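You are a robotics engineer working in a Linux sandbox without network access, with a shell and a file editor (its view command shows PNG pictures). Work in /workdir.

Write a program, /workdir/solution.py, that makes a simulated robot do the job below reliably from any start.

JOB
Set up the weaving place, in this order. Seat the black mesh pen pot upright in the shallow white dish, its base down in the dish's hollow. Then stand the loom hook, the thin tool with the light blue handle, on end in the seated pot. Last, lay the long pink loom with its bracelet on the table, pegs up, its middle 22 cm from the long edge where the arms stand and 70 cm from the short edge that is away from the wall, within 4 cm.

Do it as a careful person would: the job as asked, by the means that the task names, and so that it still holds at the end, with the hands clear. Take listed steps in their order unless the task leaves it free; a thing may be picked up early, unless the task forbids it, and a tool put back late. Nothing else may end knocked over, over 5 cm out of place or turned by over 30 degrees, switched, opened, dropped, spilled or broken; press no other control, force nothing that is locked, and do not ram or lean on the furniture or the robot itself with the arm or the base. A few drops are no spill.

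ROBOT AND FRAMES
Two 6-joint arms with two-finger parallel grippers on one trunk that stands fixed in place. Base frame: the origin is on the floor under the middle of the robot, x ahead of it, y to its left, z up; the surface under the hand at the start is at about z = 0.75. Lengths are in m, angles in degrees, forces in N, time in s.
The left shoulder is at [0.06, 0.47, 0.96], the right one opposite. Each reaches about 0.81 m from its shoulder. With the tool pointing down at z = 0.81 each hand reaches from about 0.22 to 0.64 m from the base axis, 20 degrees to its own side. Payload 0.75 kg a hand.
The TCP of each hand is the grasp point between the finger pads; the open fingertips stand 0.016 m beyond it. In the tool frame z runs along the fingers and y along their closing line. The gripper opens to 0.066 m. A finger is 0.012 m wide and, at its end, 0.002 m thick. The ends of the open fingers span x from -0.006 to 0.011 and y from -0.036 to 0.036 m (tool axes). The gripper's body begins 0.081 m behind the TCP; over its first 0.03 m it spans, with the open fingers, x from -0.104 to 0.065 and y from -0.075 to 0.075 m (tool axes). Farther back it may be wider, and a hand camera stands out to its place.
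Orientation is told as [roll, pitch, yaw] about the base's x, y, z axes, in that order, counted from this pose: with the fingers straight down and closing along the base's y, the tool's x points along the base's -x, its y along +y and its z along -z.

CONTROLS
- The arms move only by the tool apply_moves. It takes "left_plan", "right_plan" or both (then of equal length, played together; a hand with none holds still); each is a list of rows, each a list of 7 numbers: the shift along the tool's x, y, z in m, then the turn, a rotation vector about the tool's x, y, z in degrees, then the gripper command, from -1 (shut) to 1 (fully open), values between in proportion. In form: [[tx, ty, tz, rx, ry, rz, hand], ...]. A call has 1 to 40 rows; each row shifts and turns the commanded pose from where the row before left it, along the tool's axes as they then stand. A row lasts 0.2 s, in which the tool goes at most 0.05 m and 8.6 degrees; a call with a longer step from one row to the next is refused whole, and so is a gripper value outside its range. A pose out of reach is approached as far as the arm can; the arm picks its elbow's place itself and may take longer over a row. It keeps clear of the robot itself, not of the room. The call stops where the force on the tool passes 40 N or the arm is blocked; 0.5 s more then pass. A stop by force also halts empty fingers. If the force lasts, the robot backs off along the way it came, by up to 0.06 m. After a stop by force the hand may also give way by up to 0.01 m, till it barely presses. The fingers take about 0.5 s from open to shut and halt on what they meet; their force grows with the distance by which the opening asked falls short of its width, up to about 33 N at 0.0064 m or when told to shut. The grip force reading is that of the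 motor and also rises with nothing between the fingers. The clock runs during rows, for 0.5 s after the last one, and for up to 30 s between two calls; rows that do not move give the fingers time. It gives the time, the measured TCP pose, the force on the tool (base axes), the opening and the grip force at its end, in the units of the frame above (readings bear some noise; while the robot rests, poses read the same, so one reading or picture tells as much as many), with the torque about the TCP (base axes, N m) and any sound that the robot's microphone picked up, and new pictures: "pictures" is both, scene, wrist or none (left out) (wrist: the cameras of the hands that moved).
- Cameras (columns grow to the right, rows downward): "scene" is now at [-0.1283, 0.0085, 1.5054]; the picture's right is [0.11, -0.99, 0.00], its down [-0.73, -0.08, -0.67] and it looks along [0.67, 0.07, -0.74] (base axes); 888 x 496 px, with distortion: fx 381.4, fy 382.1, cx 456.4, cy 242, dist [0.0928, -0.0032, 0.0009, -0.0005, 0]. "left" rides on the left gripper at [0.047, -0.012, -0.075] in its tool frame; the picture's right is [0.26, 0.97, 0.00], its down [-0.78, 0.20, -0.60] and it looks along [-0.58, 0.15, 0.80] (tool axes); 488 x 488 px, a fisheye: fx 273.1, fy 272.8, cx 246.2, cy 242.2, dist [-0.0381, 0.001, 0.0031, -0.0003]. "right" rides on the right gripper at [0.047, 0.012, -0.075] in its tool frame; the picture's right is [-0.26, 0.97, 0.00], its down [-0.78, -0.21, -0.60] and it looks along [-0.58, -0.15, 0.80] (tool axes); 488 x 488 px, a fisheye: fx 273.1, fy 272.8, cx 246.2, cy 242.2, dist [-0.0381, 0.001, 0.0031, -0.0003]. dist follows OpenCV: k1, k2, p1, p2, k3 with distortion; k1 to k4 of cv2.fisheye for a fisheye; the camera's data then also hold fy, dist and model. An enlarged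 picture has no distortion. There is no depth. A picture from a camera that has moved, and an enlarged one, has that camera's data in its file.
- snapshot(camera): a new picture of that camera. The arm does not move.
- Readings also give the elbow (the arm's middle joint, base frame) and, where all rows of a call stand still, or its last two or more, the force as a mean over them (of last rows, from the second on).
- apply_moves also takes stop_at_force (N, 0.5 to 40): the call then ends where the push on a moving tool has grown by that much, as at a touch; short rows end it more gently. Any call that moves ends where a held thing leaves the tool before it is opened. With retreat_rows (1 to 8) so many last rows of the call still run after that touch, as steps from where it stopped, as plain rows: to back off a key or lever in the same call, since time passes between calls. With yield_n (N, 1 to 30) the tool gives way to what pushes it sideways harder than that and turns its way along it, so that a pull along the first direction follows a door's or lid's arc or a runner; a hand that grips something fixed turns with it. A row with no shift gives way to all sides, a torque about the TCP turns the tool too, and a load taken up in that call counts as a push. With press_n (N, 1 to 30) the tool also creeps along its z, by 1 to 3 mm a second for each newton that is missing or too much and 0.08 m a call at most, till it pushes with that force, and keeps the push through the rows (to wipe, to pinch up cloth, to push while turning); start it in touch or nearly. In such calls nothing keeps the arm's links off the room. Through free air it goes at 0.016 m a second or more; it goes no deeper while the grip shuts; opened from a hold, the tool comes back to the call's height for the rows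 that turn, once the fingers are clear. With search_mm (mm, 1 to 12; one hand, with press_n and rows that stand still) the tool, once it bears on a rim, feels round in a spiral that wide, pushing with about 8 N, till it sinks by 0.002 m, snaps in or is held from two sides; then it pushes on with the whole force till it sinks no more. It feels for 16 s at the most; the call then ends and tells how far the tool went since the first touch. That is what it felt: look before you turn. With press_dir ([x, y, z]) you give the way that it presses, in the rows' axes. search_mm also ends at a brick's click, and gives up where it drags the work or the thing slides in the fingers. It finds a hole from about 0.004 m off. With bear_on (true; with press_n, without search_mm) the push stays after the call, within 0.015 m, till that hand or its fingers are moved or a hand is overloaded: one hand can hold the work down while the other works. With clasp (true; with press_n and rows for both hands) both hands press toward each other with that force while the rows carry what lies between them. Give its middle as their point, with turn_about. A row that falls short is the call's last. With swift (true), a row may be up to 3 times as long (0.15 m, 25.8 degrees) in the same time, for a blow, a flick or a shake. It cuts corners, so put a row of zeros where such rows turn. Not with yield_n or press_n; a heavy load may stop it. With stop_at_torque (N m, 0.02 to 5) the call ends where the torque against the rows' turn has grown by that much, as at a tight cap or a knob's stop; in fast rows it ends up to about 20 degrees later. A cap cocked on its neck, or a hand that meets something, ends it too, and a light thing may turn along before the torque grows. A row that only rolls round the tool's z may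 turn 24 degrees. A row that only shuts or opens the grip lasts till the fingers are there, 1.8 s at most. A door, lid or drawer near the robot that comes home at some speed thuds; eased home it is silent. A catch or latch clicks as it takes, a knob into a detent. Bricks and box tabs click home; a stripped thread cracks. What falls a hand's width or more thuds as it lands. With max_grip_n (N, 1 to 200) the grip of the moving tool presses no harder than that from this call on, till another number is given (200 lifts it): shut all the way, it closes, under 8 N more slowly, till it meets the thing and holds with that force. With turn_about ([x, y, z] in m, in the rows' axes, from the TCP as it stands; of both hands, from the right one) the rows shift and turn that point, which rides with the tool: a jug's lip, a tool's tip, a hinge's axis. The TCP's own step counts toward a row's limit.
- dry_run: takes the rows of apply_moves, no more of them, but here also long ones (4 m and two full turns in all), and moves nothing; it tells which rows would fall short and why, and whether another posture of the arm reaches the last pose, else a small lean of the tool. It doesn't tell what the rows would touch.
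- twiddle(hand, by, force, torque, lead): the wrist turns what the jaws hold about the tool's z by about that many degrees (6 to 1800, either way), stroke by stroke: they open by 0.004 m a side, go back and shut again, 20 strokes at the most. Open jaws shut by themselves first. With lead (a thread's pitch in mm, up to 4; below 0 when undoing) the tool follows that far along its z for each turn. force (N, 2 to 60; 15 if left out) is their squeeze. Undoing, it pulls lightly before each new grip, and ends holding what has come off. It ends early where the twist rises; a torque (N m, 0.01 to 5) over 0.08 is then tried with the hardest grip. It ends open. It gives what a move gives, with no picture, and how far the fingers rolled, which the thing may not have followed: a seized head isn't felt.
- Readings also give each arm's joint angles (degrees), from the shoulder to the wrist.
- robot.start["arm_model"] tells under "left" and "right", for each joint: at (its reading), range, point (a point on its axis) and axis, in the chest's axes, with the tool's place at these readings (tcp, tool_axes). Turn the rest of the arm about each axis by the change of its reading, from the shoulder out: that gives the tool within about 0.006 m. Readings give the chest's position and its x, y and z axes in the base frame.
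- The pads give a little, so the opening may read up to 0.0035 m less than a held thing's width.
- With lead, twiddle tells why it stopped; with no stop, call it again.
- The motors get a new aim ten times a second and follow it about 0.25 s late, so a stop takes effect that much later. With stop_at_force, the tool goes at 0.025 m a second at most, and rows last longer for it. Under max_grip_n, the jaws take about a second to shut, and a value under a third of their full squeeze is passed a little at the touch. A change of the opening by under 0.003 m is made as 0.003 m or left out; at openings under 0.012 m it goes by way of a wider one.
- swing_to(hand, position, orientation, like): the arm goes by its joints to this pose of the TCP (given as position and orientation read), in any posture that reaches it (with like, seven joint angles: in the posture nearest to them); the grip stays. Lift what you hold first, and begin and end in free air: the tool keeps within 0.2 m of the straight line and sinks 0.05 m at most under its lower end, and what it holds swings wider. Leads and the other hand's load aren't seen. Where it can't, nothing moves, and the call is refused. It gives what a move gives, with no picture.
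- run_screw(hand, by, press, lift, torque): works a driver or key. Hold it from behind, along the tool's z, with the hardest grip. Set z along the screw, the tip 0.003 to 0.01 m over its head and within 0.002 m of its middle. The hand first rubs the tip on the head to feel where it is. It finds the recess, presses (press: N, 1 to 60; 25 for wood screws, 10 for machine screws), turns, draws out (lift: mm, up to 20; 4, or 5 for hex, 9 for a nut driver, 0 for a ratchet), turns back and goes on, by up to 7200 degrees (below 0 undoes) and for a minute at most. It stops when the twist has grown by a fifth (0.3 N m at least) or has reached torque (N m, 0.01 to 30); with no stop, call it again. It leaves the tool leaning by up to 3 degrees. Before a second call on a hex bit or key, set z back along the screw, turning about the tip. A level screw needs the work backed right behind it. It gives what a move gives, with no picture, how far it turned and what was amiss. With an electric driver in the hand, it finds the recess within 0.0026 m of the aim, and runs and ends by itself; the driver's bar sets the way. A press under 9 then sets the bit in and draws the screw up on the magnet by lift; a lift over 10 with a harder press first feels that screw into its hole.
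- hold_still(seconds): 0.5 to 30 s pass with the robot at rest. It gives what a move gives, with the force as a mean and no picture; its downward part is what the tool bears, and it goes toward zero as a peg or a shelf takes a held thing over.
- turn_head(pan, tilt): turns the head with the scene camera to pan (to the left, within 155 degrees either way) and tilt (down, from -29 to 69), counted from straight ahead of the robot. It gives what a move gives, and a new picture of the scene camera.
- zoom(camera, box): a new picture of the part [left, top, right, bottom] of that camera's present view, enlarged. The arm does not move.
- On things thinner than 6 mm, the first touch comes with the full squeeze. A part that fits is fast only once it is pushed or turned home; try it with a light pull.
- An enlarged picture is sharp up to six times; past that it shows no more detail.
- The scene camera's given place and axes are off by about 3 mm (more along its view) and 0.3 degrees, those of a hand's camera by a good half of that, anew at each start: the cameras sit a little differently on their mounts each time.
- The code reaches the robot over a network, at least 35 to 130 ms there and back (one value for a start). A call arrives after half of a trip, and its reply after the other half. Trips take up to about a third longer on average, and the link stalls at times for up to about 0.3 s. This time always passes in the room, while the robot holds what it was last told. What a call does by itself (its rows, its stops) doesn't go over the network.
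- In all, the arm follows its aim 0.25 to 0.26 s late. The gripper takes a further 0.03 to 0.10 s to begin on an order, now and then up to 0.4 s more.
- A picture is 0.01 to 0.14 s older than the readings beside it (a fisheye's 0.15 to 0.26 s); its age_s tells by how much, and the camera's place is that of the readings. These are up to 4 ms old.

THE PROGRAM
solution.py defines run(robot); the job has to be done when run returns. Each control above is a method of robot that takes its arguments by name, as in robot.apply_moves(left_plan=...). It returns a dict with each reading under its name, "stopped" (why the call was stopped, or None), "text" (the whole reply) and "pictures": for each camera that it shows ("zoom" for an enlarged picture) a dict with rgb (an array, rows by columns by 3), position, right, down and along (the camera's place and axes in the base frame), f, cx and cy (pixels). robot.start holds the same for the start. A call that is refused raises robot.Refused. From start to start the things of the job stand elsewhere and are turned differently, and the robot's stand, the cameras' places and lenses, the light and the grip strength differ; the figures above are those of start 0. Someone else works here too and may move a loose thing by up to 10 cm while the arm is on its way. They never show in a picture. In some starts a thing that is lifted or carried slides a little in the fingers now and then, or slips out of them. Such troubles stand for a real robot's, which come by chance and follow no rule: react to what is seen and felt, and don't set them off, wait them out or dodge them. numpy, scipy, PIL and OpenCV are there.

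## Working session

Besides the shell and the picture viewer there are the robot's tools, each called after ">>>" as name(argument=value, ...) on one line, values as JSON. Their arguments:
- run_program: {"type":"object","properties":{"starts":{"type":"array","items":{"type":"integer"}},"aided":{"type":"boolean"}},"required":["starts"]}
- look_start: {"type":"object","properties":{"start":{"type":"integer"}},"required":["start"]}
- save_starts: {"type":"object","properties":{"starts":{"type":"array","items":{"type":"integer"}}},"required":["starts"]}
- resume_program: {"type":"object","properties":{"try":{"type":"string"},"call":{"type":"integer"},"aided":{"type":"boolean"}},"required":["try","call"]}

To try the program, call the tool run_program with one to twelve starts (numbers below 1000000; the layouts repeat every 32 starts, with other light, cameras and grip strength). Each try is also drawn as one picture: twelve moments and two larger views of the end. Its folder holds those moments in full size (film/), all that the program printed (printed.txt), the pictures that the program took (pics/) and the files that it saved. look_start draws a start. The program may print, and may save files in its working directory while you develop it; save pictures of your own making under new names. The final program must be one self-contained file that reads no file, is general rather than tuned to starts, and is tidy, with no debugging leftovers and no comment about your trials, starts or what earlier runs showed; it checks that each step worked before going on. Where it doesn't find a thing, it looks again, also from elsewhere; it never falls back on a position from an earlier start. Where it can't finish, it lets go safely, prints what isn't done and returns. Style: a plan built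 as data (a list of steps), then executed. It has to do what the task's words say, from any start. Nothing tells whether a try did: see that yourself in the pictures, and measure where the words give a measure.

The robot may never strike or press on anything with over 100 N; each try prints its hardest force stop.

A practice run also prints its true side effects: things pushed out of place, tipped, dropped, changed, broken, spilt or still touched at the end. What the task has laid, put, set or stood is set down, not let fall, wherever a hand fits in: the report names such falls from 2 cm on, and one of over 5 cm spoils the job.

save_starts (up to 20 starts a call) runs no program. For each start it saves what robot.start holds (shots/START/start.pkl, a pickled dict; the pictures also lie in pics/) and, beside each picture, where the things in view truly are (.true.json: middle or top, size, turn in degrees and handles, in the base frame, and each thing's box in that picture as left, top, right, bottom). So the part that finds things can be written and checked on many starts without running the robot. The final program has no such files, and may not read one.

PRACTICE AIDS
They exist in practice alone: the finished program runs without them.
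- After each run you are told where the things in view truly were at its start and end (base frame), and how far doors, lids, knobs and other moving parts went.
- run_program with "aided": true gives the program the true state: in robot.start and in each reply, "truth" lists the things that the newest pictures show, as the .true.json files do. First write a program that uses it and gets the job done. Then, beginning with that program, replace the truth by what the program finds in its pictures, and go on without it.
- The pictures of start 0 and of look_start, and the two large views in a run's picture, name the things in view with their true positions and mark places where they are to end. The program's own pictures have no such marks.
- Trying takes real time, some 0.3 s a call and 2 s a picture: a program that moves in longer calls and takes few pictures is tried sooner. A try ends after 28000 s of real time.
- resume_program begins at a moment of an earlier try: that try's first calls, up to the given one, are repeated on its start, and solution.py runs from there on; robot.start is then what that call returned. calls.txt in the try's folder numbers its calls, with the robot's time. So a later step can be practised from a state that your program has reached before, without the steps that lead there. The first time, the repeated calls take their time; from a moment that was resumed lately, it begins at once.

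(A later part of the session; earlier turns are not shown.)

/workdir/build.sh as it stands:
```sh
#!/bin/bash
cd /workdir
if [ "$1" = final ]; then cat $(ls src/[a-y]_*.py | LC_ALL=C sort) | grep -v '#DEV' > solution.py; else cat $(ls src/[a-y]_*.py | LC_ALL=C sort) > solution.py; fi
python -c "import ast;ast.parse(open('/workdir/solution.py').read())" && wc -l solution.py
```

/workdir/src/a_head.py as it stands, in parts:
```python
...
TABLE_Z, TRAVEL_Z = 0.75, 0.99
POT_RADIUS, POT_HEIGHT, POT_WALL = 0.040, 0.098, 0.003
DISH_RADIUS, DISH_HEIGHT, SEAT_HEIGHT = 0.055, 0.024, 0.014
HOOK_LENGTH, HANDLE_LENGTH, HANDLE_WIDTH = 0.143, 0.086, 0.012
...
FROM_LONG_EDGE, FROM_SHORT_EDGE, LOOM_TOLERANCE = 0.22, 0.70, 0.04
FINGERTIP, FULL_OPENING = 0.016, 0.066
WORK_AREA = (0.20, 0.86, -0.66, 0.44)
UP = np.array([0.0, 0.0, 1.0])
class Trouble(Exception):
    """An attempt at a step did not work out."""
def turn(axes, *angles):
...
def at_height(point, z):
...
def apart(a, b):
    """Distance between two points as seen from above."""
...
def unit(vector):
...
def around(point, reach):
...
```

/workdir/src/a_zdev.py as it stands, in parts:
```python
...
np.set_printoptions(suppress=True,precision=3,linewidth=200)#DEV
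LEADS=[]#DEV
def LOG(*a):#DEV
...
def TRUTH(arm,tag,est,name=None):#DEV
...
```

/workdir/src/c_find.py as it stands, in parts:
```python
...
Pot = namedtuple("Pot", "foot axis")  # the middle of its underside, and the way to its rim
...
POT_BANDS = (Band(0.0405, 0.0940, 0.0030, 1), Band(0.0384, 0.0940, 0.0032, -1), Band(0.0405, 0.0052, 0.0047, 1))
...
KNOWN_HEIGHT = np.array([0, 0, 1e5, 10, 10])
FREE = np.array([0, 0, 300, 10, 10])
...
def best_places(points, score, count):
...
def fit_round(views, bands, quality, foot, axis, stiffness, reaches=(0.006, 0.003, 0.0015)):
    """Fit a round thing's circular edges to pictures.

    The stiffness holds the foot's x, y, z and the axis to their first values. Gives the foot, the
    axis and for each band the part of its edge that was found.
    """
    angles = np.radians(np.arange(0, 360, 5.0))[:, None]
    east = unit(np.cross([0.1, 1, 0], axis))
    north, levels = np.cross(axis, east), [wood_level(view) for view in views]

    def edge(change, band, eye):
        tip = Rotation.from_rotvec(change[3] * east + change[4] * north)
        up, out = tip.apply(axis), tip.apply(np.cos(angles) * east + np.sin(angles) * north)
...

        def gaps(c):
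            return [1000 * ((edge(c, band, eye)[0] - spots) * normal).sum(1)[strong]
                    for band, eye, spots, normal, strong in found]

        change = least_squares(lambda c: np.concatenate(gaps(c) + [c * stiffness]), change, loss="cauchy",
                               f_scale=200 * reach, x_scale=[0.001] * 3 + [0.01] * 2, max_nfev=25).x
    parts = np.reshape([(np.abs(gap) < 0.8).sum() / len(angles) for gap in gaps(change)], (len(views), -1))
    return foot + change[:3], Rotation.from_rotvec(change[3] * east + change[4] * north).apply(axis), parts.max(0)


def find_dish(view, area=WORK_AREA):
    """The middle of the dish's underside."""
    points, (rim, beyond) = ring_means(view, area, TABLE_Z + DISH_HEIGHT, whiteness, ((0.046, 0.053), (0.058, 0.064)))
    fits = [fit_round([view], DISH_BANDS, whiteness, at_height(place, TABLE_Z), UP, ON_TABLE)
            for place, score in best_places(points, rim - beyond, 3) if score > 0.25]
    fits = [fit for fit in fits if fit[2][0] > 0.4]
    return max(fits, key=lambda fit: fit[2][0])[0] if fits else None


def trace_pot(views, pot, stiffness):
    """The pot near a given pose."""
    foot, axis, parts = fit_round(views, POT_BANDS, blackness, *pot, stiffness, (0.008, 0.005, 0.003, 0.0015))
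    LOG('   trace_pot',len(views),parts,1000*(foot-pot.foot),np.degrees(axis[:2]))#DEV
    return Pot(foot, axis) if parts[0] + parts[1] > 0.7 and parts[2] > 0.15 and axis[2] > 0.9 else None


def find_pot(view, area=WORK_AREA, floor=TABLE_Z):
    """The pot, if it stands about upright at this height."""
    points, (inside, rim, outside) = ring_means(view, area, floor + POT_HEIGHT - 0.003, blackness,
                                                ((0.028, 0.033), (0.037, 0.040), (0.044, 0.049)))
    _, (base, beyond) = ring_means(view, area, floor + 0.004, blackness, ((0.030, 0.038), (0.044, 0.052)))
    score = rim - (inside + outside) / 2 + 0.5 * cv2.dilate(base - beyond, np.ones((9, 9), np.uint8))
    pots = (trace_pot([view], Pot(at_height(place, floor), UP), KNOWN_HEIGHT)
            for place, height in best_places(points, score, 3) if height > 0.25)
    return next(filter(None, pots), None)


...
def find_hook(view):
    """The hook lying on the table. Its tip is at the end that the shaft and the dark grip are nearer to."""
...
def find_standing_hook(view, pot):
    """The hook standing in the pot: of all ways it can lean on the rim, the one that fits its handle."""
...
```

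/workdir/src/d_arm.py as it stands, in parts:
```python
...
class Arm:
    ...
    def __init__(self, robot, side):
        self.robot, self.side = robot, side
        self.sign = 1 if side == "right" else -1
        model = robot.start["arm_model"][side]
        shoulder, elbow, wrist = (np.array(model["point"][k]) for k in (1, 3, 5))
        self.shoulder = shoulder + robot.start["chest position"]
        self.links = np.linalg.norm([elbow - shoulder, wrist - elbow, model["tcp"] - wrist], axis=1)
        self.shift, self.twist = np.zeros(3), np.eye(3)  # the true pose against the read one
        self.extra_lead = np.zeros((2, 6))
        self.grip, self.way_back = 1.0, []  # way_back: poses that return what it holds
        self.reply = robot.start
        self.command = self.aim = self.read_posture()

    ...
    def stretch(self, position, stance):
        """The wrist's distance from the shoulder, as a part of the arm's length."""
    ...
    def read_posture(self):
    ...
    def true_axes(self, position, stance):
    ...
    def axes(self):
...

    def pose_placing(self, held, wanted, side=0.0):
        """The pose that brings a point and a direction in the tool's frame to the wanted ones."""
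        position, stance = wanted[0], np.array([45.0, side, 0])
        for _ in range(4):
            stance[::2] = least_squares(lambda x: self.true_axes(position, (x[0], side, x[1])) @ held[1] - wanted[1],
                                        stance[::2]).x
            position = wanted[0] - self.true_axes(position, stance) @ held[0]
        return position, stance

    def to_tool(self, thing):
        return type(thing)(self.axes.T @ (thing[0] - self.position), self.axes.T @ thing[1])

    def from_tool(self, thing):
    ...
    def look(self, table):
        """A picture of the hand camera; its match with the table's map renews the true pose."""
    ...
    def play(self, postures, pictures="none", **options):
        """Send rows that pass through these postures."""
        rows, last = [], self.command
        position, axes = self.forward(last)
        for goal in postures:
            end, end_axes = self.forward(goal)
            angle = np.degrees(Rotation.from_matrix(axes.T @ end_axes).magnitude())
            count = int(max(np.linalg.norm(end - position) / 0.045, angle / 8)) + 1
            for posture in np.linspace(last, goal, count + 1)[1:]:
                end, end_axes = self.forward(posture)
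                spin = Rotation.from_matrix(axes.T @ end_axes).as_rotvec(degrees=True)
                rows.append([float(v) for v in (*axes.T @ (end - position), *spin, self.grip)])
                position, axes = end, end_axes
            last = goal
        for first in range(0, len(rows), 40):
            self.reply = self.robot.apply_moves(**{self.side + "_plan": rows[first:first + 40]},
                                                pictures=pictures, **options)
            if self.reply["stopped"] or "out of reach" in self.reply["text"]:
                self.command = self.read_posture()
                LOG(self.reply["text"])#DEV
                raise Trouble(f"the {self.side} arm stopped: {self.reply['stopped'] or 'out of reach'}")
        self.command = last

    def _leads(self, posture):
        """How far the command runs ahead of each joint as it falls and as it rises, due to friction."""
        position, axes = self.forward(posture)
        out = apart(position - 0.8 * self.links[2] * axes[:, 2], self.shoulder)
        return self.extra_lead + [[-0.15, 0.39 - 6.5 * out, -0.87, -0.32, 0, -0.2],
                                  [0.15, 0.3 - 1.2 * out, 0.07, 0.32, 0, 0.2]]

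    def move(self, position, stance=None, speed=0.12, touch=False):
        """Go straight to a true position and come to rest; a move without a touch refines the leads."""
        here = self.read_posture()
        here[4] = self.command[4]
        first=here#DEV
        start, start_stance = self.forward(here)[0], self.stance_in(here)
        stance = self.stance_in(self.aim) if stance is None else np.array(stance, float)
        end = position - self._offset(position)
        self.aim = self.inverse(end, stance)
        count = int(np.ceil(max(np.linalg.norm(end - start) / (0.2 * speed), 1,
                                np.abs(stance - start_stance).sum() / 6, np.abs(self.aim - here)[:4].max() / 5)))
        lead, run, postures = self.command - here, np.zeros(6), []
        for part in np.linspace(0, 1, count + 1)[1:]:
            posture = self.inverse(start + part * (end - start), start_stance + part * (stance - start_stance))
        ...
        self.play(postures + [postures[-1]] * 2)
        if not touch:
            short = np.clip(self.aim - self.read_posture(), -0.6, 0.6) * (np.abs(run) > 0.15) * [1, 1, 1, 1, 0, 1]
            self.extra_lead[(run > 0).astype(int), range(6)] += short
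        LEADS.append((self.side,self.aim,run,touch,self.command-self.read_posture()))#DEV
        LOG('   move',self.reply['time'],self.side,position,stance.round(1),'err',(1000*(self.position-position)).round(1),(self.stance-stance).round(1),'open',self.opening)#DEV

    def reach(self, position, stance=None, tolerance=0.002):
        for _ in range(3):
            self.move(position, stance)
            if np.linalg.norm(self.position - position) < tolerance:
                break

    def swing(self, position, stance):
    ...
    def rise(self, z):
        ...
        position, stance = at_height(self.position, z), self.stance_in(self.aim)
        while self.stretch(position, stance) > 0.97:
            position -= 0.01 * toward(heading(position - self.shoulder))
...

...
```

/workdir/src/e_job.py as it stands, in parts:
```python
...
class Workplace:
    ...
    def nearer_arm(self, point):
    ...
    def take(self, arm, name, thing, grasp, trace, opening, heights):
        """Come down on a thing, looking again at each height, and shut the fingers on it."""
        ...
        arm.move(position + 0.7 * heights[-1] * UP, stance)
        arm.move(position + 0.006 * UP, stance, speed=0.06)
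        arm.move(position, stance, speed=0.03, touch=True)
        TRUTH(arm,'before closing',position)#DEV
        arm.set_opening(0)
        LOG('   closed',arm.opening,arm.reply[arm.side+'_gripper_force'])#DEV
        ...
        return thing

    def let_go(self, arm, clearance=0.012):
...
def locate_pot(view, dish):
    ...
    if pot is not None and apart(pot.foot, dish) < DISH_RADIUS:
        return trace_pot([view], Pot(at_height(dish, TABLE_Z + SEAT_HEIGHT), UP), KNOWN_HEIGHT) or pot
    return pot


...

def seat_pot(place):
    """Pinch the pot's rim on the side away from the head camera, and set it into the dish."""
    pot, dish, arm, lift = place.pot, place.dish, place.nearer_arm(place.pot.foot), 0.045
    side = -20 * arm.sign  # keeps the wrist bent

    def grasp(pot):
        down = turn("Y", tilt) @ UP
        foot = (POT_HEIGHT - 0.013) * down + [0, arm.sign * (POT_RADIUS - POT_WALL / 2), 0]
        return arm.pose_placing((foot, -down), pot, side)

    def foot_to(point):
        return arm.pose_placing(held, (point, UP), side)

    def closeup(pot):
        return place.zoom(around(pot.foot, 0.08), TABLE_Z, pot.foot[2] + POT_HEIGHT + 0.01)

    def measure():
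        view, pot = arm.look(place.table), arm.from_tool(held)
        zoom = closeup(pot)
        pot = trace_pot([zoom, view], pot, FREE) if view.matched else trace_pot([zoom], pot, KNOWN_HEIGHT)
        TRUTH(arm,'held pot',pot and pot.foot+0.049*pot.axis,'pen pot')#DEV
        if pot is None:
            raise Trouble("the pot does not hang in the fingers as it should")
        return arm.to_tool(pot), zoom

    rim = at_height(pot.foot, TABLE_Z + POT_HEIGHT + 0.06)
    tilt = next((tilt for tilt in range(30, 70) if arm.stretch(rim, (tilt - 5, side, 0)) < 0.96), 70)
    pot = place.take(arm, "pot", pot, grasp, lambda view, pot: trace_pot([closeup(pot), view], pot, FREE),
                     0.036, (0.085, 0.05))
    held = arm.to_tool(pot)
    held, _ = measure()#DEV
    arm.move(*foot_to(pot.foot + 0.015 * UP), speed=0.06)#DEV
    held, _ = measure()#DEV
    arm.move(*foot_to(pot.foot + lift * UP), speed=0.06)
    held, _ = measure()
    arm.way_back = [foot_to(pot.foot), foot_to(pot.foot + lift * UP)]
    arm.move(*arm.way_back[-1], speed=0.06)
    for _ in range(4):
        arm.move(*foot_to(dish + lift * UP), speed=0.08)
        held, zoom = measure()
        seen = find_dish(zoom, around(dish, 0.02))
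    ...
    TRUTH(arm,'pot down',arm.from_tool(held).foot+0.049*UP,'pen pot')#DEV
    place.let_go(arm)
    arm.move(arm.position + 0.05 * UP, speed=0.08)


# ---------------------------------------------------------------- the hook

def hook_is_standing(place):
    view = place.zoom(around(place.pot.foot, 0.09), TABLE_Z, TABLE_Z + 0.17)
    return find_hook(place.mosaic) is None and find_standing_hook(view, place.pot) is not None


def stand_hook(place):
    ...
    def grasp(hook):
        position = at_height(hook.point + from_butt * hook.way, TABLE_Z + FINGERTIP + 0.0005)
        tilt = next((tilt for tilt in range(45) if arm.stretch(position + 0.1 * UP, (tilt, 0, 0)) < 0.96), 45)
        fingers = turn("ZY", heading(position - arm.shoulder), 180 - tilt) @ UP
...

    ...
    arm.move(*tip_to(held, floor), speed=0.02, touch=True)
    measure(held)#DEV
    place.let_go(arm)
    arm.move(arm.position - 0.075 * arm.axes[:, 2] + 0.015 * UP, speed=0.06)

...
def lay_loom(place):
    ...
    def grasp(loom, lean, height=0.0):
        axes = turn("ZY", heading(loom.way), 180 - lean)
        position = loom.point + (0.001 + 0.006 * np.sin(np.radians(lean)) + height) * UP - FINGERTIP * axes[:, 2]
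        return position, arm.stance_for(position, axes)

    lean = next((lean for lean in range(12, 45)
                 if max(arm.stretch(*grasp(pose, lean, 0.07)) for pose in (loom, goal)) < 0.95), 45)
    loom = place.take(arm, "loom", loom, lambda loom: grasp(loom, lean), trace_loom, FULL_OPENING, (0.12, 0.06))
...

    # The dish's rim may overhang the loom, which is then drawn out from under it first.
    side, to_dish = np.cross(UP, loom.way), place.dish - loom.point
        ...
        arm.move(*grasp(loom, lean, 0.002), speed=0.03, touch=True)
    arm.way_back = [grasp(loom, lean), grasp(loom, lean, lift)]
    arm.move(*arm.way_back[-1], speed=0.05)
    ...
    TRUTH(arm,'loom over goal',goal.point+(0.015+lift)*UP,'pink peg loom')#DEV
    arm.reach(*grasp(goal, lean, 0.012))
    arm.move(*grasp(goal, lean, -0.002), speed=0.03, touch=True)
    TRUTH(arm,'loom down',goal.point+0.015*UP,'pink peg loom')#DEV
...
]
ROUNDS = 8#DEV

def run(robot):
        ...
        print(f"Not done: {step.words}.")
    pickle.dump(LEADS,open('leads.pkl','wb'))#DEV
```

View /workdir/v/s.png

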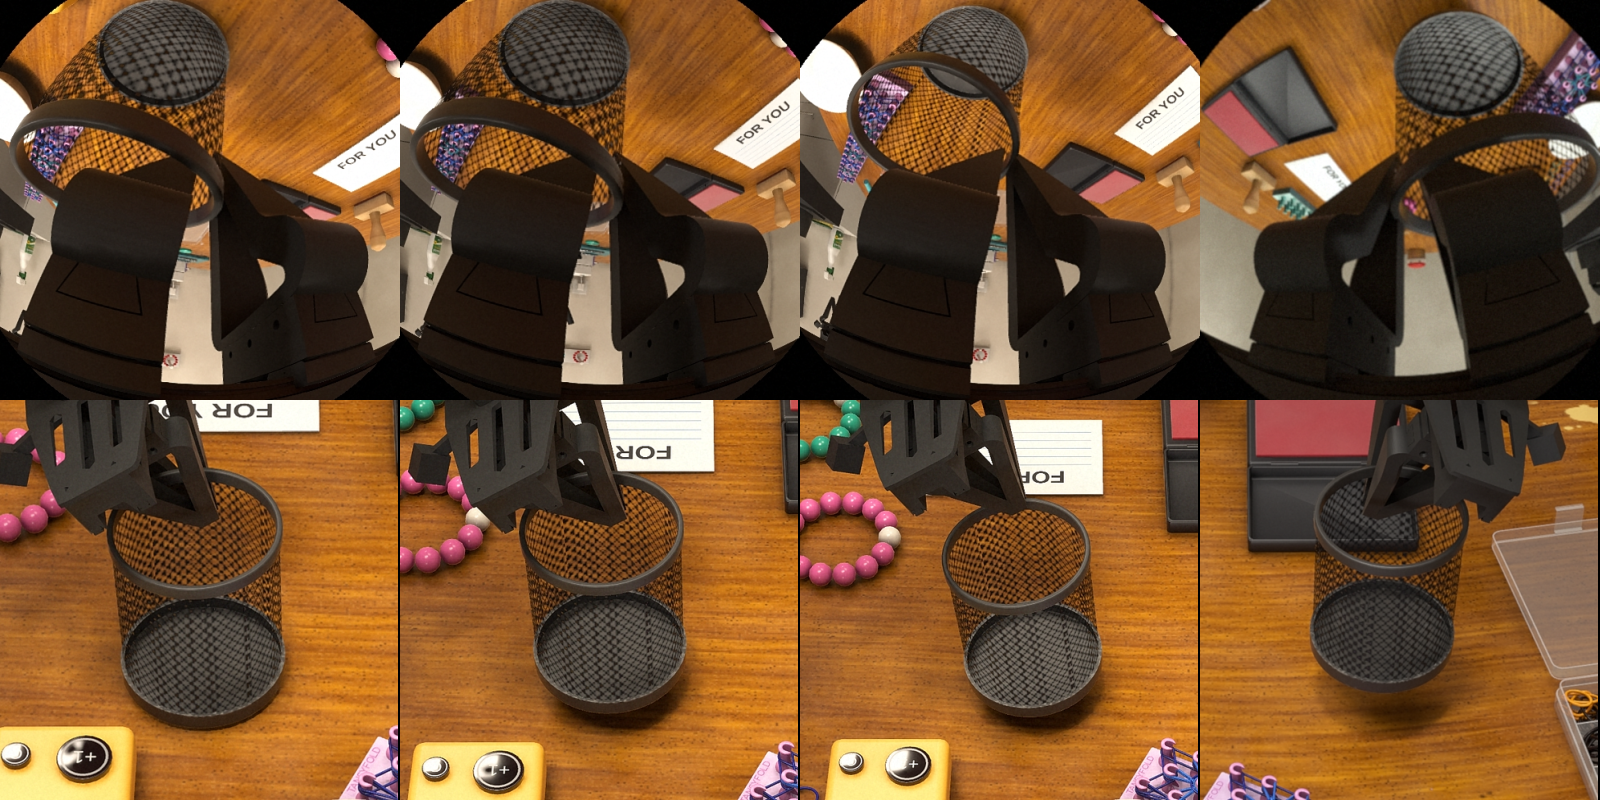

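```bash
cd /workdir && python - <<'E'
s=open('src/a_head.py').read()
s=s.replace("FINGERTIP, FULL_OPENING = 0.016, 0.066","FINGERTIP, FULL_OPENING = 0.018, 0.066")
s=s.replace("0.055, 0.024, 0.014","0.055, 0.024, 0.015")
open('src/a_head.py','w').write(s)

s=open('src/c_find.py').read()
s=s.replace('''    axis and for each band the part of its edge that was found.''','''    axis and, for each picture and band, the part of the edge that was found.''')
s=s.replace(".apply(axis), parts.max(0)",".apply(axis), parts")
s=s.replace('''    fits = [fit for fit in fits if fit[2][0] > 0.4]
    return max(fits, key=lambda fit: fit[2][0])[0] if fits else None''','''    LOG('   dish fits',[f[2].max().round(2) for f in fits])#DEV
    fits = [fit for fit in fits if fit[2].max() > 0.35]
    return max(fits, key=lambda fit: fit[2].max())[0] if fits else None''')
a=s.index('def trace_pot'); b=s.index('def find_pot')
s=s[:a]+'''def trace_pot(views, guesses, stiffness):
    """The pot near one of some poses: the fit that explains most of its edges."""
    fits = [fit_round(views, POT_BANDS, blackness, *guess, stiffness, (0.008, 0.005, 0.003, 0.0015))
            for guess in guesses]
    foot, axis, parts = max(fits, key=lambda fit: fit[2].sum())
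    LOG('   trace_pot',np.array([f[2].sum() for f in fits]).round(1),parts.ravel().round(2),(1000*(foot-guesses[0].foot)).round(1),np.degrees(axis[:2]).round(1))#DEV
    outer, inner, base = parts.max(0)
    return Pot(foot, axis) if outer + inner > 0.7 and base > 0.15 and axis[2] > 0.9 else None


'''+s[b:]
s=s.replace('''    pots = (trace_pot([view], Pot(at_height(place, floor), UP), KNOWN_HEIGHT)
            for place, height in best_places(points, score, 3) if height > 0.25)
    return next(filter(None, pots), None)''','''    guesses = [Pot(at_height(place, floor), UP) for place, _ in best_places(points, score, 3)]
    return trace_pot([view], guesses, KNOWN_HEIGHT)''')
open('src/c_find.py','w').write(s)

s=open('src/d_arm.py').read()
s=s.replace("        self.extra_lead = np.zeros((2, 6))\n","")
a=s.index('    def pose_placing'); b=s.index('    def to_tool')
s=s[:a]+'''    def pose_placing(self, held, wanted):
        """The pose, with side 0, that brings a point and a direction of the tool's frame to the wanted ones."""
        position, stance = wanted[0], np.array([45.0, 0, 0])
        for _ in range(4):
            stance[::2] = least_squares(lambda x: self.true_axes(position, (x[0], 0, x[1])) @ held[1] - wanted[1],
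                                        stance[::2]).x
            position = wanted[0] - self.true_axes(position, stance) @ held[0]
        return position, stance

'''+s[b:]
s=s.replace('''        return self.extra_lead + [[-0.15, 0.39 - 6.5 * out, -0.87, -0.32, 0, -0.2],
                                  [0.15, 0.3 - 1.2 * out, 0.07, 0.32, 0, 0.2]]''','''        return np.array([[-0.15, 0.39 - 6.0 * out, -0.87, -0.25, 0, -0.2], [0.15, 0.3 - 1.2 * out, 0, 0.25, 0, 0.2]])''')
s=s.replace('''    def move(self, position, stance=None, speed=0.12, touch=False):
        """Go straight to a true position and come to rest; a move without a touch refines the leads."""
        here = self.read_posture()
        here[4] = self.command[4]
        first=here#DEV
''','''    def move(self, position, stance=None, speed=0.12):
        """Go straight to a true position, allowing for each joint's friction, and come to rest."""
        here = self.read_posture()
        here[4] = self.aim[4]
''')
s=s.replace('''        lead, run, postures = self.command - here, np.zeros(6), []
''','''        lead, run, postures = (self.command - here) * [1, 1, 1, 1, 0, 1], np.zeros(6), []
''')
a=s.index('        if not touch:'); b=s.index('        LEADS.append')
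s=s[:a]+s[b:]
s=s.replace("self.aim,run,touch,","self.aim,run,speed,")
s=s.replace('''    def reach(self, position, stance=None, tolerance=0.002):
        for _ in range(3):
            self.move(position, stance)
            if np.linalg.norm(self.position - position) < tolerance:
                break
''','''    def feel_table(self, position, stance):
        """Touch the table with the fingertips, then hold them just clear of it."""
        self.move(position - 0.002 * UP, stance, speed=0.03)
        touched = self.position[2]
        LOG('   touched',1000*(touched-position[2]),self.reply.get(self.side+'_mean force'))#DEV
        for _ in range(3):
            self.move(at_height(position, touched + 0.002))
            if 0.0005 < self.position[2] - touched < 0.0035:
                break
''')
s=s.replace("while self.stretch(position, stance) > 0.97:","while self.stretch(position, stance) > 0.9:")
s=s.replace('''                self.command = self.read_posture()
                LOG(self.reply["text"])#DEV
''','''                self.command = self.read_posture()
                LOG('   STOP',[(k,v) for k,v in self.reply.items() if k.startswith(self.side) or k in ('time','stopped')],self.reply['text'].split(chr(10))[-2:])#DEV
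''')
open('src/d_arm.py','w').write(s)

s=open('src/e_job.py').read()
s=s.replace(", touch=True","")
s=s.replace('''        arm.move(position + 0.006 * UP, stance, speed=0.06)
        arm.move(position, stance, speed=0.03)
        TRUTH(arm,'before closing',position)#DEV
''','''        arm.move(position + 0.008 * UP, stance, speed=0.06)
        if position[2] < TABLE_Z + FINGERTIP + 0.005:
            arm.feel_table(position, stance)
        else:
            arm.move(position, stance, speed=0.03)
''')
s=s.replace("return trace_pot([view], Pot(at_height(dish, TABLE_Z + SEAT_HEIGHT), UP), KNOWN_HEIGHT) or pot","return find_pot(view, around(dish, DISH_RADIUS), TABLE_Z + SEAT_HEIGHT) or pot")
a=s.index('def seat_pot'); b=s.index('# ---------------------------------------------------------------- the hook')
s=s[:a]+'''def seat_pot(place):
    """Pinch the pot's rim on the side away from the head camera, and set it into the dish."""
    pot, dish, arm = place.pot, place.dish, place.nearer_arm(place.pot.foot)
    depth, lift = 0.017, 0.047

    def grasp(pot, tilt):
        down = turn("Y", tilt) @ UP
        foot = (POT_HEIGHT - depth) * down + [0, arm.sign * (POT_RADIUS - POT_WALL / 2), 0]
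        return arm.pose_placing((foot, -down), pot)

    def foot_to(point):
        return arm.pose_placing(held, (point, UP))

    def closeup(pot):
        return place.zoom(around(pot.foot, 0.08), TABLE_Z, pot.foot[2] + POT_HEIGHT + 0.01)

    def measure():
        """The pot in the tool's frame; it may have slid along the fingers and swung between them."""
        view, pot = arm.look(place.table), arm.from_tool(held)
        zoom, (_, closing, fingers) = closeup(pot), arm.axes.T
        swings = Rotation.from_rotvec(np.outer([0, -9, 9], closing), degrees=True).as_matrix()
        guesses = [Pot(arm.position + swing @ (pot.foot - arm.position) + slide * unit(fingers - UP), swing @ pot.axis)
                   for slide in (0, -0.006, 0.009, 0.018, 0.027) for swing in swings]
        pot = trace_pot([zoom, view], guesses, FREE)
        CASES.append((zoom.__dict__,view.__dict__,[tuple(g) for g in guesses],pot and tuple(pot)))#DEV
        TRUTH(arm,'held pot',pot and pot.foot+0.049*pot.axis,'pen pot')#DEV
        if pot is None:
            raise Trouble("the pot does not hang in the fingers as it should")
        LOG('   engaged',engaged(arm.to_tool(pot)),arm.to_tool(pot))#DEV
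        return arm.to_tool(pot), zoom

    def engaged(held):
        return (held.foot - FINGERTIP * UP) @ held.axis + POT_HEIGHT

    tilt = next((tilt for tilt in range(30, 75) if arm.stretch(grasp(pot, tilt)[0] + 0.08 * UP, (tilt, 0, 0)) < 0.92), 75)
    pot = place.take(arm, "pot", pot, lambda pot: grasp(pot, tilt),
                     lambda view, pot: trace_pot([closeup(pot), view], [pot], FREE), 0.034, (0.09, 0.055))
    held = arm.to_tool(pot)
    arm.way_back = [foot_to(pot.foot)]
    arm.move(*foot_to(pot.foot + lift * UP), speed=0.05)
    held, _ = measure()
    arm.way_back = [foot_to(pot.foot), foot_to(pot.foot + lift * UP)]
    arm.move(*arm.way_back[-1], speed=0.06)
    for _ in range(4):
        arm.move(*foot_to(dish + lift * UP), speed=0.08)
        held, zoom = measure()
        seen = find_dish(zoom, around(dish, 0.02))
        if seen is None:
            seen = find_dish(place.zoom(around(dish, 0.18), TABLE_Z, TABLE_Z + DISH_HEIGHT), around(dish, 0.12))
        if seen is None:
            raise Trouble("the dish is no longer where it was")
        LOG('   dish',1000*(seen-dish))#DEV
        dish = seen
        if apart(arm.from_tool(held).foot, dish) < 0.015:
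            break
    else:
        raise Trouble("the pot did not get over the dish")
    arm.move(*foot_to(dish + (SEAT_HEIGHT + 0.015) * UP))
    held, _ = measure()
    arm.move(*foot_to(dish + (SEAT_HEIGHT + 0.007) * UP))
    arm.move(*foot_to(dish + (SEAT_HEIGHT - 0.001) * UP), speed=0.03)
    TRUTH(arm,'pot down',arm.from_tool(held).foot+0.049*UP,'pen pot')#DEV
    place.let_go(arm)
    arm.move(arm.position + 0.055 * UP, speed=0.08)


'''+s[b:]
s=s.replace("TABLE_Z + FINGERTIP + 0.0005)","TABLE_Z + FINGERTIP)")
s=s.replace("(tilt, 0, 0)) < 0.96), 45)","(tilt, 0, 0)) < 0.93), 45)")
s=s.replace("    measure(held)#DEV\n","    TRUTH(arm,'hook down',arm.from_tool(held).point+arm.from_tool(held).way*HOOK_LENGTH/2,'loom hook')#DEV\n")
s=s.replace("    return find_hook(place.mosaic) is None and find_standing_hook(view, place.pot) is not None","    return find_standing_hook(view, place.pot) is not None")
s=s.replace("(0.001 + 0.006 * np.sin(np.radians(lean)) + height)","(0.005 * np.sin(np.radians(lean)) + height)")
s=s.replace("if max(arm.stretch(*grasp(pose, lean, 0.07)) for pose in (loom, goal)) < 0.95), 45)","if max(arm.stretch(*grasp(pose, lean, lift)) for pose in (loom, goal)) < 0.95), 32)").replace("for lean in range(12, 45)","for lean in range(12, 32)")
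s=s.replace('''    # The dish's rim may''','''    clear = arm.position[2] - grasp(loom, lean)[0][2]

    # The dish's rim may''')
s=s.replace("arm.move(*grasp(loom, lean, 0.002), speed=0.03)","arm.move(*grasp(loom, lean, clear + 0.002), speed=0.03)")
s=s.replace("arm.way_back = [grasp(loom, lean), grasp(loom, lean, lift)]","arm.way_back = [grasp(loom, lean, clear), grasp(loom, lean, lift)]")
s=s.replace('''    arm.reach(*grasp(goal, lean, 0.012))
    arm.move(*grasp(goal, lean, -0.002), speed=0.03)''','''    arm.move(*grasp(goal, lean, clear + 0.01), speed=0.06)
    arm.move(*grasp(goal, lean, clear - 0.002), speed=0.03)''')
s=s.replace('''    place.let_go(arm)
    arm.move(arm.position + 0.05 * UP, speed=0.08)


# ---------------------------------------------------------------- the plan''','''    place.let_go(arm)
    arm.move(arm.position - 0.06 * arm.axes[:, 2], speed=0.06)


# ---------------------------------------------------------------- the plan''')
s=s.replace("    pickle.dump(LEADS,open('leads.pkl','wb'))#DEV","    pickle.dump(LEADS,open('leads.pkl','wb')); pickle.dump(CASES,open('cases.pkl','wb'))#DEV")
s=s.replace("ROUNDS = 8#DEV","ROUNDS = 6#DEV")
open('src/e_job.py','w').write(s)
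E
sed -i 's/^LEADS=\[\]#DEV/LEADS=[];CASES=[]#DEV/' src/a_zdev.py; ./build.sh
```

```text
1122 solution.py
```

>>> run_program(starts=[0,2,3,5], aided=true)

```text
start 0: the program ran to its end; ended at 165 s after 113 calls; force stops 4, the hardest at 40 N; side effects: none; picture: runs/011_start0/film.png
truly, at the start (base frame, m): pen pot middle [0.542, -0.006, 0.799], turned -21.0 degrees; dish top [0.36, 0.025, 0.758], turned -90.0 degrees; loom hook middle [0.328, -0.369, 0.756], turned -74.0 degrees; pot top [0.542, -0.006, 0.754], turned -21.0 degrees; pink peg loom middle [0.37, -0.118, 0.765], turned -27.0 degrees; craft table top [0.58, -0.19, 0.75], turned -90.0 degrees; starburst bracelet middle [0.37, -0.12, 0.774], turned -27.0 degrees; loom band middle [0.421, -0.256, 0.764], turned -101.0 degrees; loom band middle [0.413, -0.26, 0.761], turned -88.0 degrees; loom band middle [0.446, -0.246, 0.757], turned -81.0 degrees; loom band middle [0.444, -0.25, 0.758], turned -80.0 degrees; loom band middle [0.425, -0.292, 0.754], turned -81.0 degrees; loom band middle [0.453, -0.283, 0.754], turned -80.0 degrees; loom band middle [0.463, -0.278, 0.753], turned -81.0 degrees; clear bead box middle [0.475, -0.295, 0.76], turned -80.0 degrees; rubber band middle [0.325, 0.102, 0.751]
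truly, at the end (base frame, m): pen pot middle [0.36, 0.025, 0.814], turned 10.0 degrees; dish top [0.36, 0.025, 0.758], turned -90.0 degrees; loom hook middle [0.328, -0.369, 0.756], turned -74.0 degrees; pot top [0.361, 0.027, 0.769], turned 10.0 degrees; pink peg loom middle [0.37, -0.118, 0.765], turned -27.0 degrees; craft table top [0.58, -0.19, 0.75], turned -90.0 degrees; pencil middle [0.33, -0.53, 0.753], turned 180.0 degrees; clay pendant middle [0.388, -0.524, 0.753], turned -30.0 degrees; bead bowl middle [0.385, 0.36, 0.773], turned -90.0 degrees; felt dauber middle [0.465, -0.49, 0.782], turned -90.0 degrees; clay pendant middle [0.37, -0.604, 0.753], turned -130.0 degrees; bead scale middle [0.45, 0.535, 0.759], turned 90.0 degrees; letter bead middle [0.441, -0.393, 0.755], turned -96.0 degrees; gel pot lid middle [0.375, -0.675, 0.775], turned 90.0 degrees; rubber band middle [0.436, -0.349, 0.753]; blue lid middle [0.535, 0.385, 0.813], turned -90.0 degrees
truly, parts that move: ink pad lid turns from 0 (shut) to 180 (open) degrees: 180 at the start, 180 to 180 on the way, 180 at the end; count key slides from 0 (shut) to 2 (open) mm: -0 at the start, -0 to -0 on the way, -0 at the end; bead box lid turns from 0 (shut) to 186 (open) degrees: 186 at the start, 186 to 186 on the way, 186 at the end; clear key slides from 0 (shut) to 2 (open) mm: -0 at the start, -0 to -0 on the way, -0 at the end
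Trouble: a place is out of the right arm's reach
Trouble: the right arm stopped: stopped in row 3 (right hand): the force on the tool passed its limit at 40 N (the readings are from after the stop); the commanded pose is now the measured one
Trouble: the right arm stopped: stopped in row 3 (right hand): the force on the tool passed its limit at 40 N (the readings are from after the stop); the commanded pose is now the measured one
Trouble: the right arm stopped: stopped in row 3 (right hand): the force on the tool passed its limit at 40 N (the readings are from after the stop); the commanded pose is now the measured one
Trouble: the right arm stopped: stopped in row 3 (right hand): the force on the tool passed its limit at 40 N (the readings are from after the stop); the commanded pose is now the measured one
Not done: stand the loom hook in the pot.
Not done: lay the loom in its place.

start 2: the program ran to its end; ended at 173 s after 116 calls; force stops 0; side effects: none; picture: runs/011_start2/film.png
truly, at the start (base frame, m): pen pot middle [0.532, -0.079, 0.799], turned 99.0 degrees; dish top [0.36, 0.025, 0.758], turned -90.0 degrees; loom hook middle [0.34, -0.352, 0.756], turned -90.0 degrees; pot top [0.532, -0.079, 0.754], turned 99.0 degrees; pink peg loom middle [0.37, -0.118, 0.765], turned -27.0 degrees; craft table top [0.58, -0.19, 0.75], turned -90.0 degrees; bead dish middle [0.36, 0.025, 0.762], turned -90.0 degrees; rubber band middle [0.354, 0.102, 0.751]; count key middle [0.434, 0.148, 0.78], slid to -0.0 (shut 0.0, open 0.002); rubber band middle [0.325, 0.102, 0.751]; rubber band middle [0.354, 0.124, 0.751]; rubber band middle [0.328, 0.124, 0.751]; starburst bracelet middle [0.37, -0.12, 0.774], turned -27.0 degrees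; rubber band middle [0.353, 0.146, 0.751]; band counter middle [0.42, 0.16, 0.764], turned 90.0 degrees; rubber band middle [0.326, 0.147, 0.751]
truly, at the end (base frame, m): pen pot middle [0.36, 0.025, 0.814], turned 124.0 degrees; dish top [0.36, 0.025, 0.758], turned -90.0 degrees; loom hook middle [0.353, 0.027, 0.828], turned -39.0 degrees; pot top [0.361, 0.026, 0.769], turned 124.0 degrees; pink peg loom middle [0.518, -0.038, 0.765], turned -40.0 degrees; craft table top [0.58, -0.19, 0.75], turned -90.0 degrees; pencil middle [0.33, -0.53, 0.753], turned 180.0 degrees; clay pendant middle [0.388, -0.524, 0.753], turned -30.0 degrees; bead bowl middle [0.385, 0.36, 0.773], turned -90.0 degrees; felt dauber middle [0.465, -0.49, 0.782], turned -90.0 degrees; clay pendant middle [0.37, -0.604, 0.753], turned -130.0 degrees; letter bead middle [0.428, -0.375, 0.755], turned 179.0 degrees; bead scale middle [0.45, 0.535, 0.759], turned 90.0 degrees; letter bead middle [0.441, -0.393, 0.755], turned -96.0 degrees; letter bead middle [0.44, -0.383, 0.755], turned 32.0 degrees; letter bead middle [0.438, -0.374, 0.755], turned 55.0 degrees
truly, parts that move: count key slides from 0 (shut) to 2 (open) mm: -0 at the start, -0 to -0 on the way, -0 at the end; ink pad lid turns from 0 (shut) to 180 (open) degrees: 180 at the start, 180 to 180 on the way, 180 at the end; bead box lid turns from 0 (shut) to 186 (open) degrees: 186 at the start, 186 to 186 on the way, 186 at the end; clear key slides from 0 (shut) to 2 (open) mm: -0 at the start, -0 to -0 on the way, -0 at the end

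start 3: the program ran to its end; ended at 245 s after 161 calls; force stops 0; side effects: none; picture: runs/011_start3/film.png
truly, at the start (base frame, m): pen pot middle [0.535, -0.03, 0.799], turned 56.0 degrees; dish top [0.36, 0.025, 0.758], turned -90.0 degrees; loom hook middle [0.336, -0.357, 0.756], turned 107.0 degrees; pot top [0.535, -0.03, 0.754], turned 56.0 degrees; pink peg loom middle [0.37, -0.118, 0.765], turned -27.0 degrees; craft table top [0.58, -0.19, 0.75], turned -90.0 degrees; count key middle [0.434, 0.148, 0.78], slid to -0.0 (shut 0.0, open 0.002); rubber band middle [0.325, 0.102, 0.751]; rubber band middle [0.328, 0.124, 0.751]; rubber band middle [0.354, 0.102, 0.751]; rubber band middle [0.354, 0.124, 0.751]; clear key middle [0.436, 0.18, 0.78], slid to -0.0 (shut 0.0, open 0.002); rubber band middle [0.326, 0.147, 0.751]; rubber band middle [0.353, 0.146, 0.751]; band counter middle [0.42, 0.16, 0.764], turned 90.0 degrees; bead dish middle [0.36, 0.025, 0.762], turned -90.0 degrees
truly, at the end (base frame, m): pen pot middle [0.361, 0.027, 0.814], turned 96.0 degrees; dish top [0.361, 0.027, 0.758], turned -90.0 degrees; loom hook middle [0.361, 0.031, 0.828], turned -89.0 degrees; pot top [0.36, 0.028, 0.769], turned 96.0 degrees; pink peg loom middle [0.513, -0.039, 0.765], turned -37.0 degrees; craft table top [0.58, -0.19, 0.75], turned -90.0 degrees; pencil middle [0.33, -0.53, 0.753], turned 180.0 degrees; bead bowl middle [0.385, 0.36, 0.773], turned -90.0 degrees; clay pendant middle [0.388, -0.524, 0.753], turned -30.0 degrees; felt dauber middle [0.465, -0.49, 0.782], turned -90.0 degrees; clay pendant middle [0.37, -0.604, 0.753], turned -130.0 degrees; bead scale middle [0.45, 0.535, 0.759], turned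 90.0 degrees; gel pot lid middle [0.375, -0.675, 0.775], turned 90.0 degrees; blue lid middle [0.535, 0.385, 0.813], turned -90.0 degrees; letter bead middle [0.417, -0.311, 0.755], turned 54.0 degrees; pot of glazing gel middle [0.375, -0.675, 0.763], turned 90.0 degrees
truly, parts that move: count key slides from 0 (shut) to 2 (open) mm: -0 at the start, -0 to -0 on the way, -0 at the end; clear key slides from 0 (shut) to 2 (open) mm: -0 at the start, -0 to -0 on the way, -0 at the end; ink pad lid turns from 0 (shut) to 180 (open) degrees: 180 at the start, 180 to 180 on the way, 180 at the end
Trouble: the pot does not hang in the fingers as it should
Trouble: the pot is not to be seen

start 5: the program ran to its end; ended at 246 s after 171 calls; force stops 0; side effects: none; picture: runs/011_start5/film.png
truly, at the start (base frame, m): pen pot middle [0.512, 0.043, 0.799], turned 87.0 degrees; dish top [0.36, -0.025, 0.758], turned -90.0 degrees; loom hook middle [0.34, -0.402, 0.756], turned -90.0 degrees; pot top [0.512, 0.043, 0.754], turned 87.0 degrees; pink peg loom middle [0.37, -0.168, 0.765], turned -27.0 degrees; craft table top [0.58, -0.24, 0.75], turned -90.0 degrees; starburst bracelet middle [0.37, -0.17, 0.774], turned -27.0 degrees; bead scale middle [0.45, 0.485, 0.759], turned 90.0 degrees; bead scale tare button middle [0.536, 0.54, 0.769], slid to -0.0 (shut 0.0, open 0.002); clear bead box middle [0.475, -0.345, 0.76], turned -80.0 degrees; bead dish middle [0.36, -0.025, 0.762], turned -90.0 degrees; dial middle [0.66, 0.54, 0.798], turned to 0.0 degrees (shut 0.0, open 355.0); kitchen timer middle [0.66, 0.54, 0.767], turned 90.0 degrees; blue lid middle [0.535, 0.335, 0.813], turned -90.0 degrees; bead box lid middle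 [0.614, -0.32, 0.759], turned to 186.0 degrees (shut 0.0, open 186.0); bead bowl middle [0.385, 0.31, 0.773], turned -90.0 degrees
truly, at the end (base frame, m): pen pot middle [0.36, -0.025, 0.814], turned 91.0 degrees; dish top [0.36, -0.025, 0.758], turned -90.0 degrees; loom hook middle [0.352, -0.025, 0.828], turned -45.0 degrees; pot top [0.359, -0.024, 0.769], turned 91.0 degrees; pink peg loom middle [0.516, -0.087, 0.765], turned -36.0 degrees; craft table top [0.58, -0.24, 0.75], turned -90.0 degrees; pencil middle [0.33, -0.58, 0.753], turned 180.0 degrees; letter bead middle [0.428, -0.425, 0.755], turned 179.0 degrees; clay pendant middle [0.388, -0.574, 0.753], turned -30.0 degrees; letter bead middle [0.437, -0.424, 0.755], turned 55.0 degrees; bead scale middle [0.45, 0.485, 0.759], turned 90.0 degrees; felt dauber middle [0.465, -0.54, 0.782], turned -90.0 degrees; letter bead middle [0.417, -0.361, 0.755], turned 54.0 degrees; letter bead middle [0.43, -0.379, 0.755], turned 137.0 degrees; bead bowl middle [0.385, 0.31, 0.773], turned -90.0 degrees; letter bead middle [0.426, -0.36, 0.755], turned -147.0 degrees
truly, parts that move: bead scale tare button slides from 0 (shut) to 2 (open) mm: -0 at the start, -0 to -0 on the way, -0 at the end; dial turns from 0 (shut) to 355 (open) degrees: 0 at the start, 0 to 0 on the way, 0 at the end; bead box lid turns from 0 (shut) to 186 (open) degrees: 186 at the start, 186 to 186 on the way, 186 at the end; clear key slides from 0 (shut) to 2 (open) mm: -0 at the start, -0 to -0 on the way, -0 at the end; count key slides from 0 (shut) to 2 (open) mm: -0 at the start, -0 to -0 on the way, -0 at the end; ink pad lid turns from 0 (shut) to 180 (open) degrees: 180 at the start, 180 to 180 on the way, 180 at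 the end
Trouble: the pot does not hang in the fingers as it should
Trouble: the pot is no longer where it was
```

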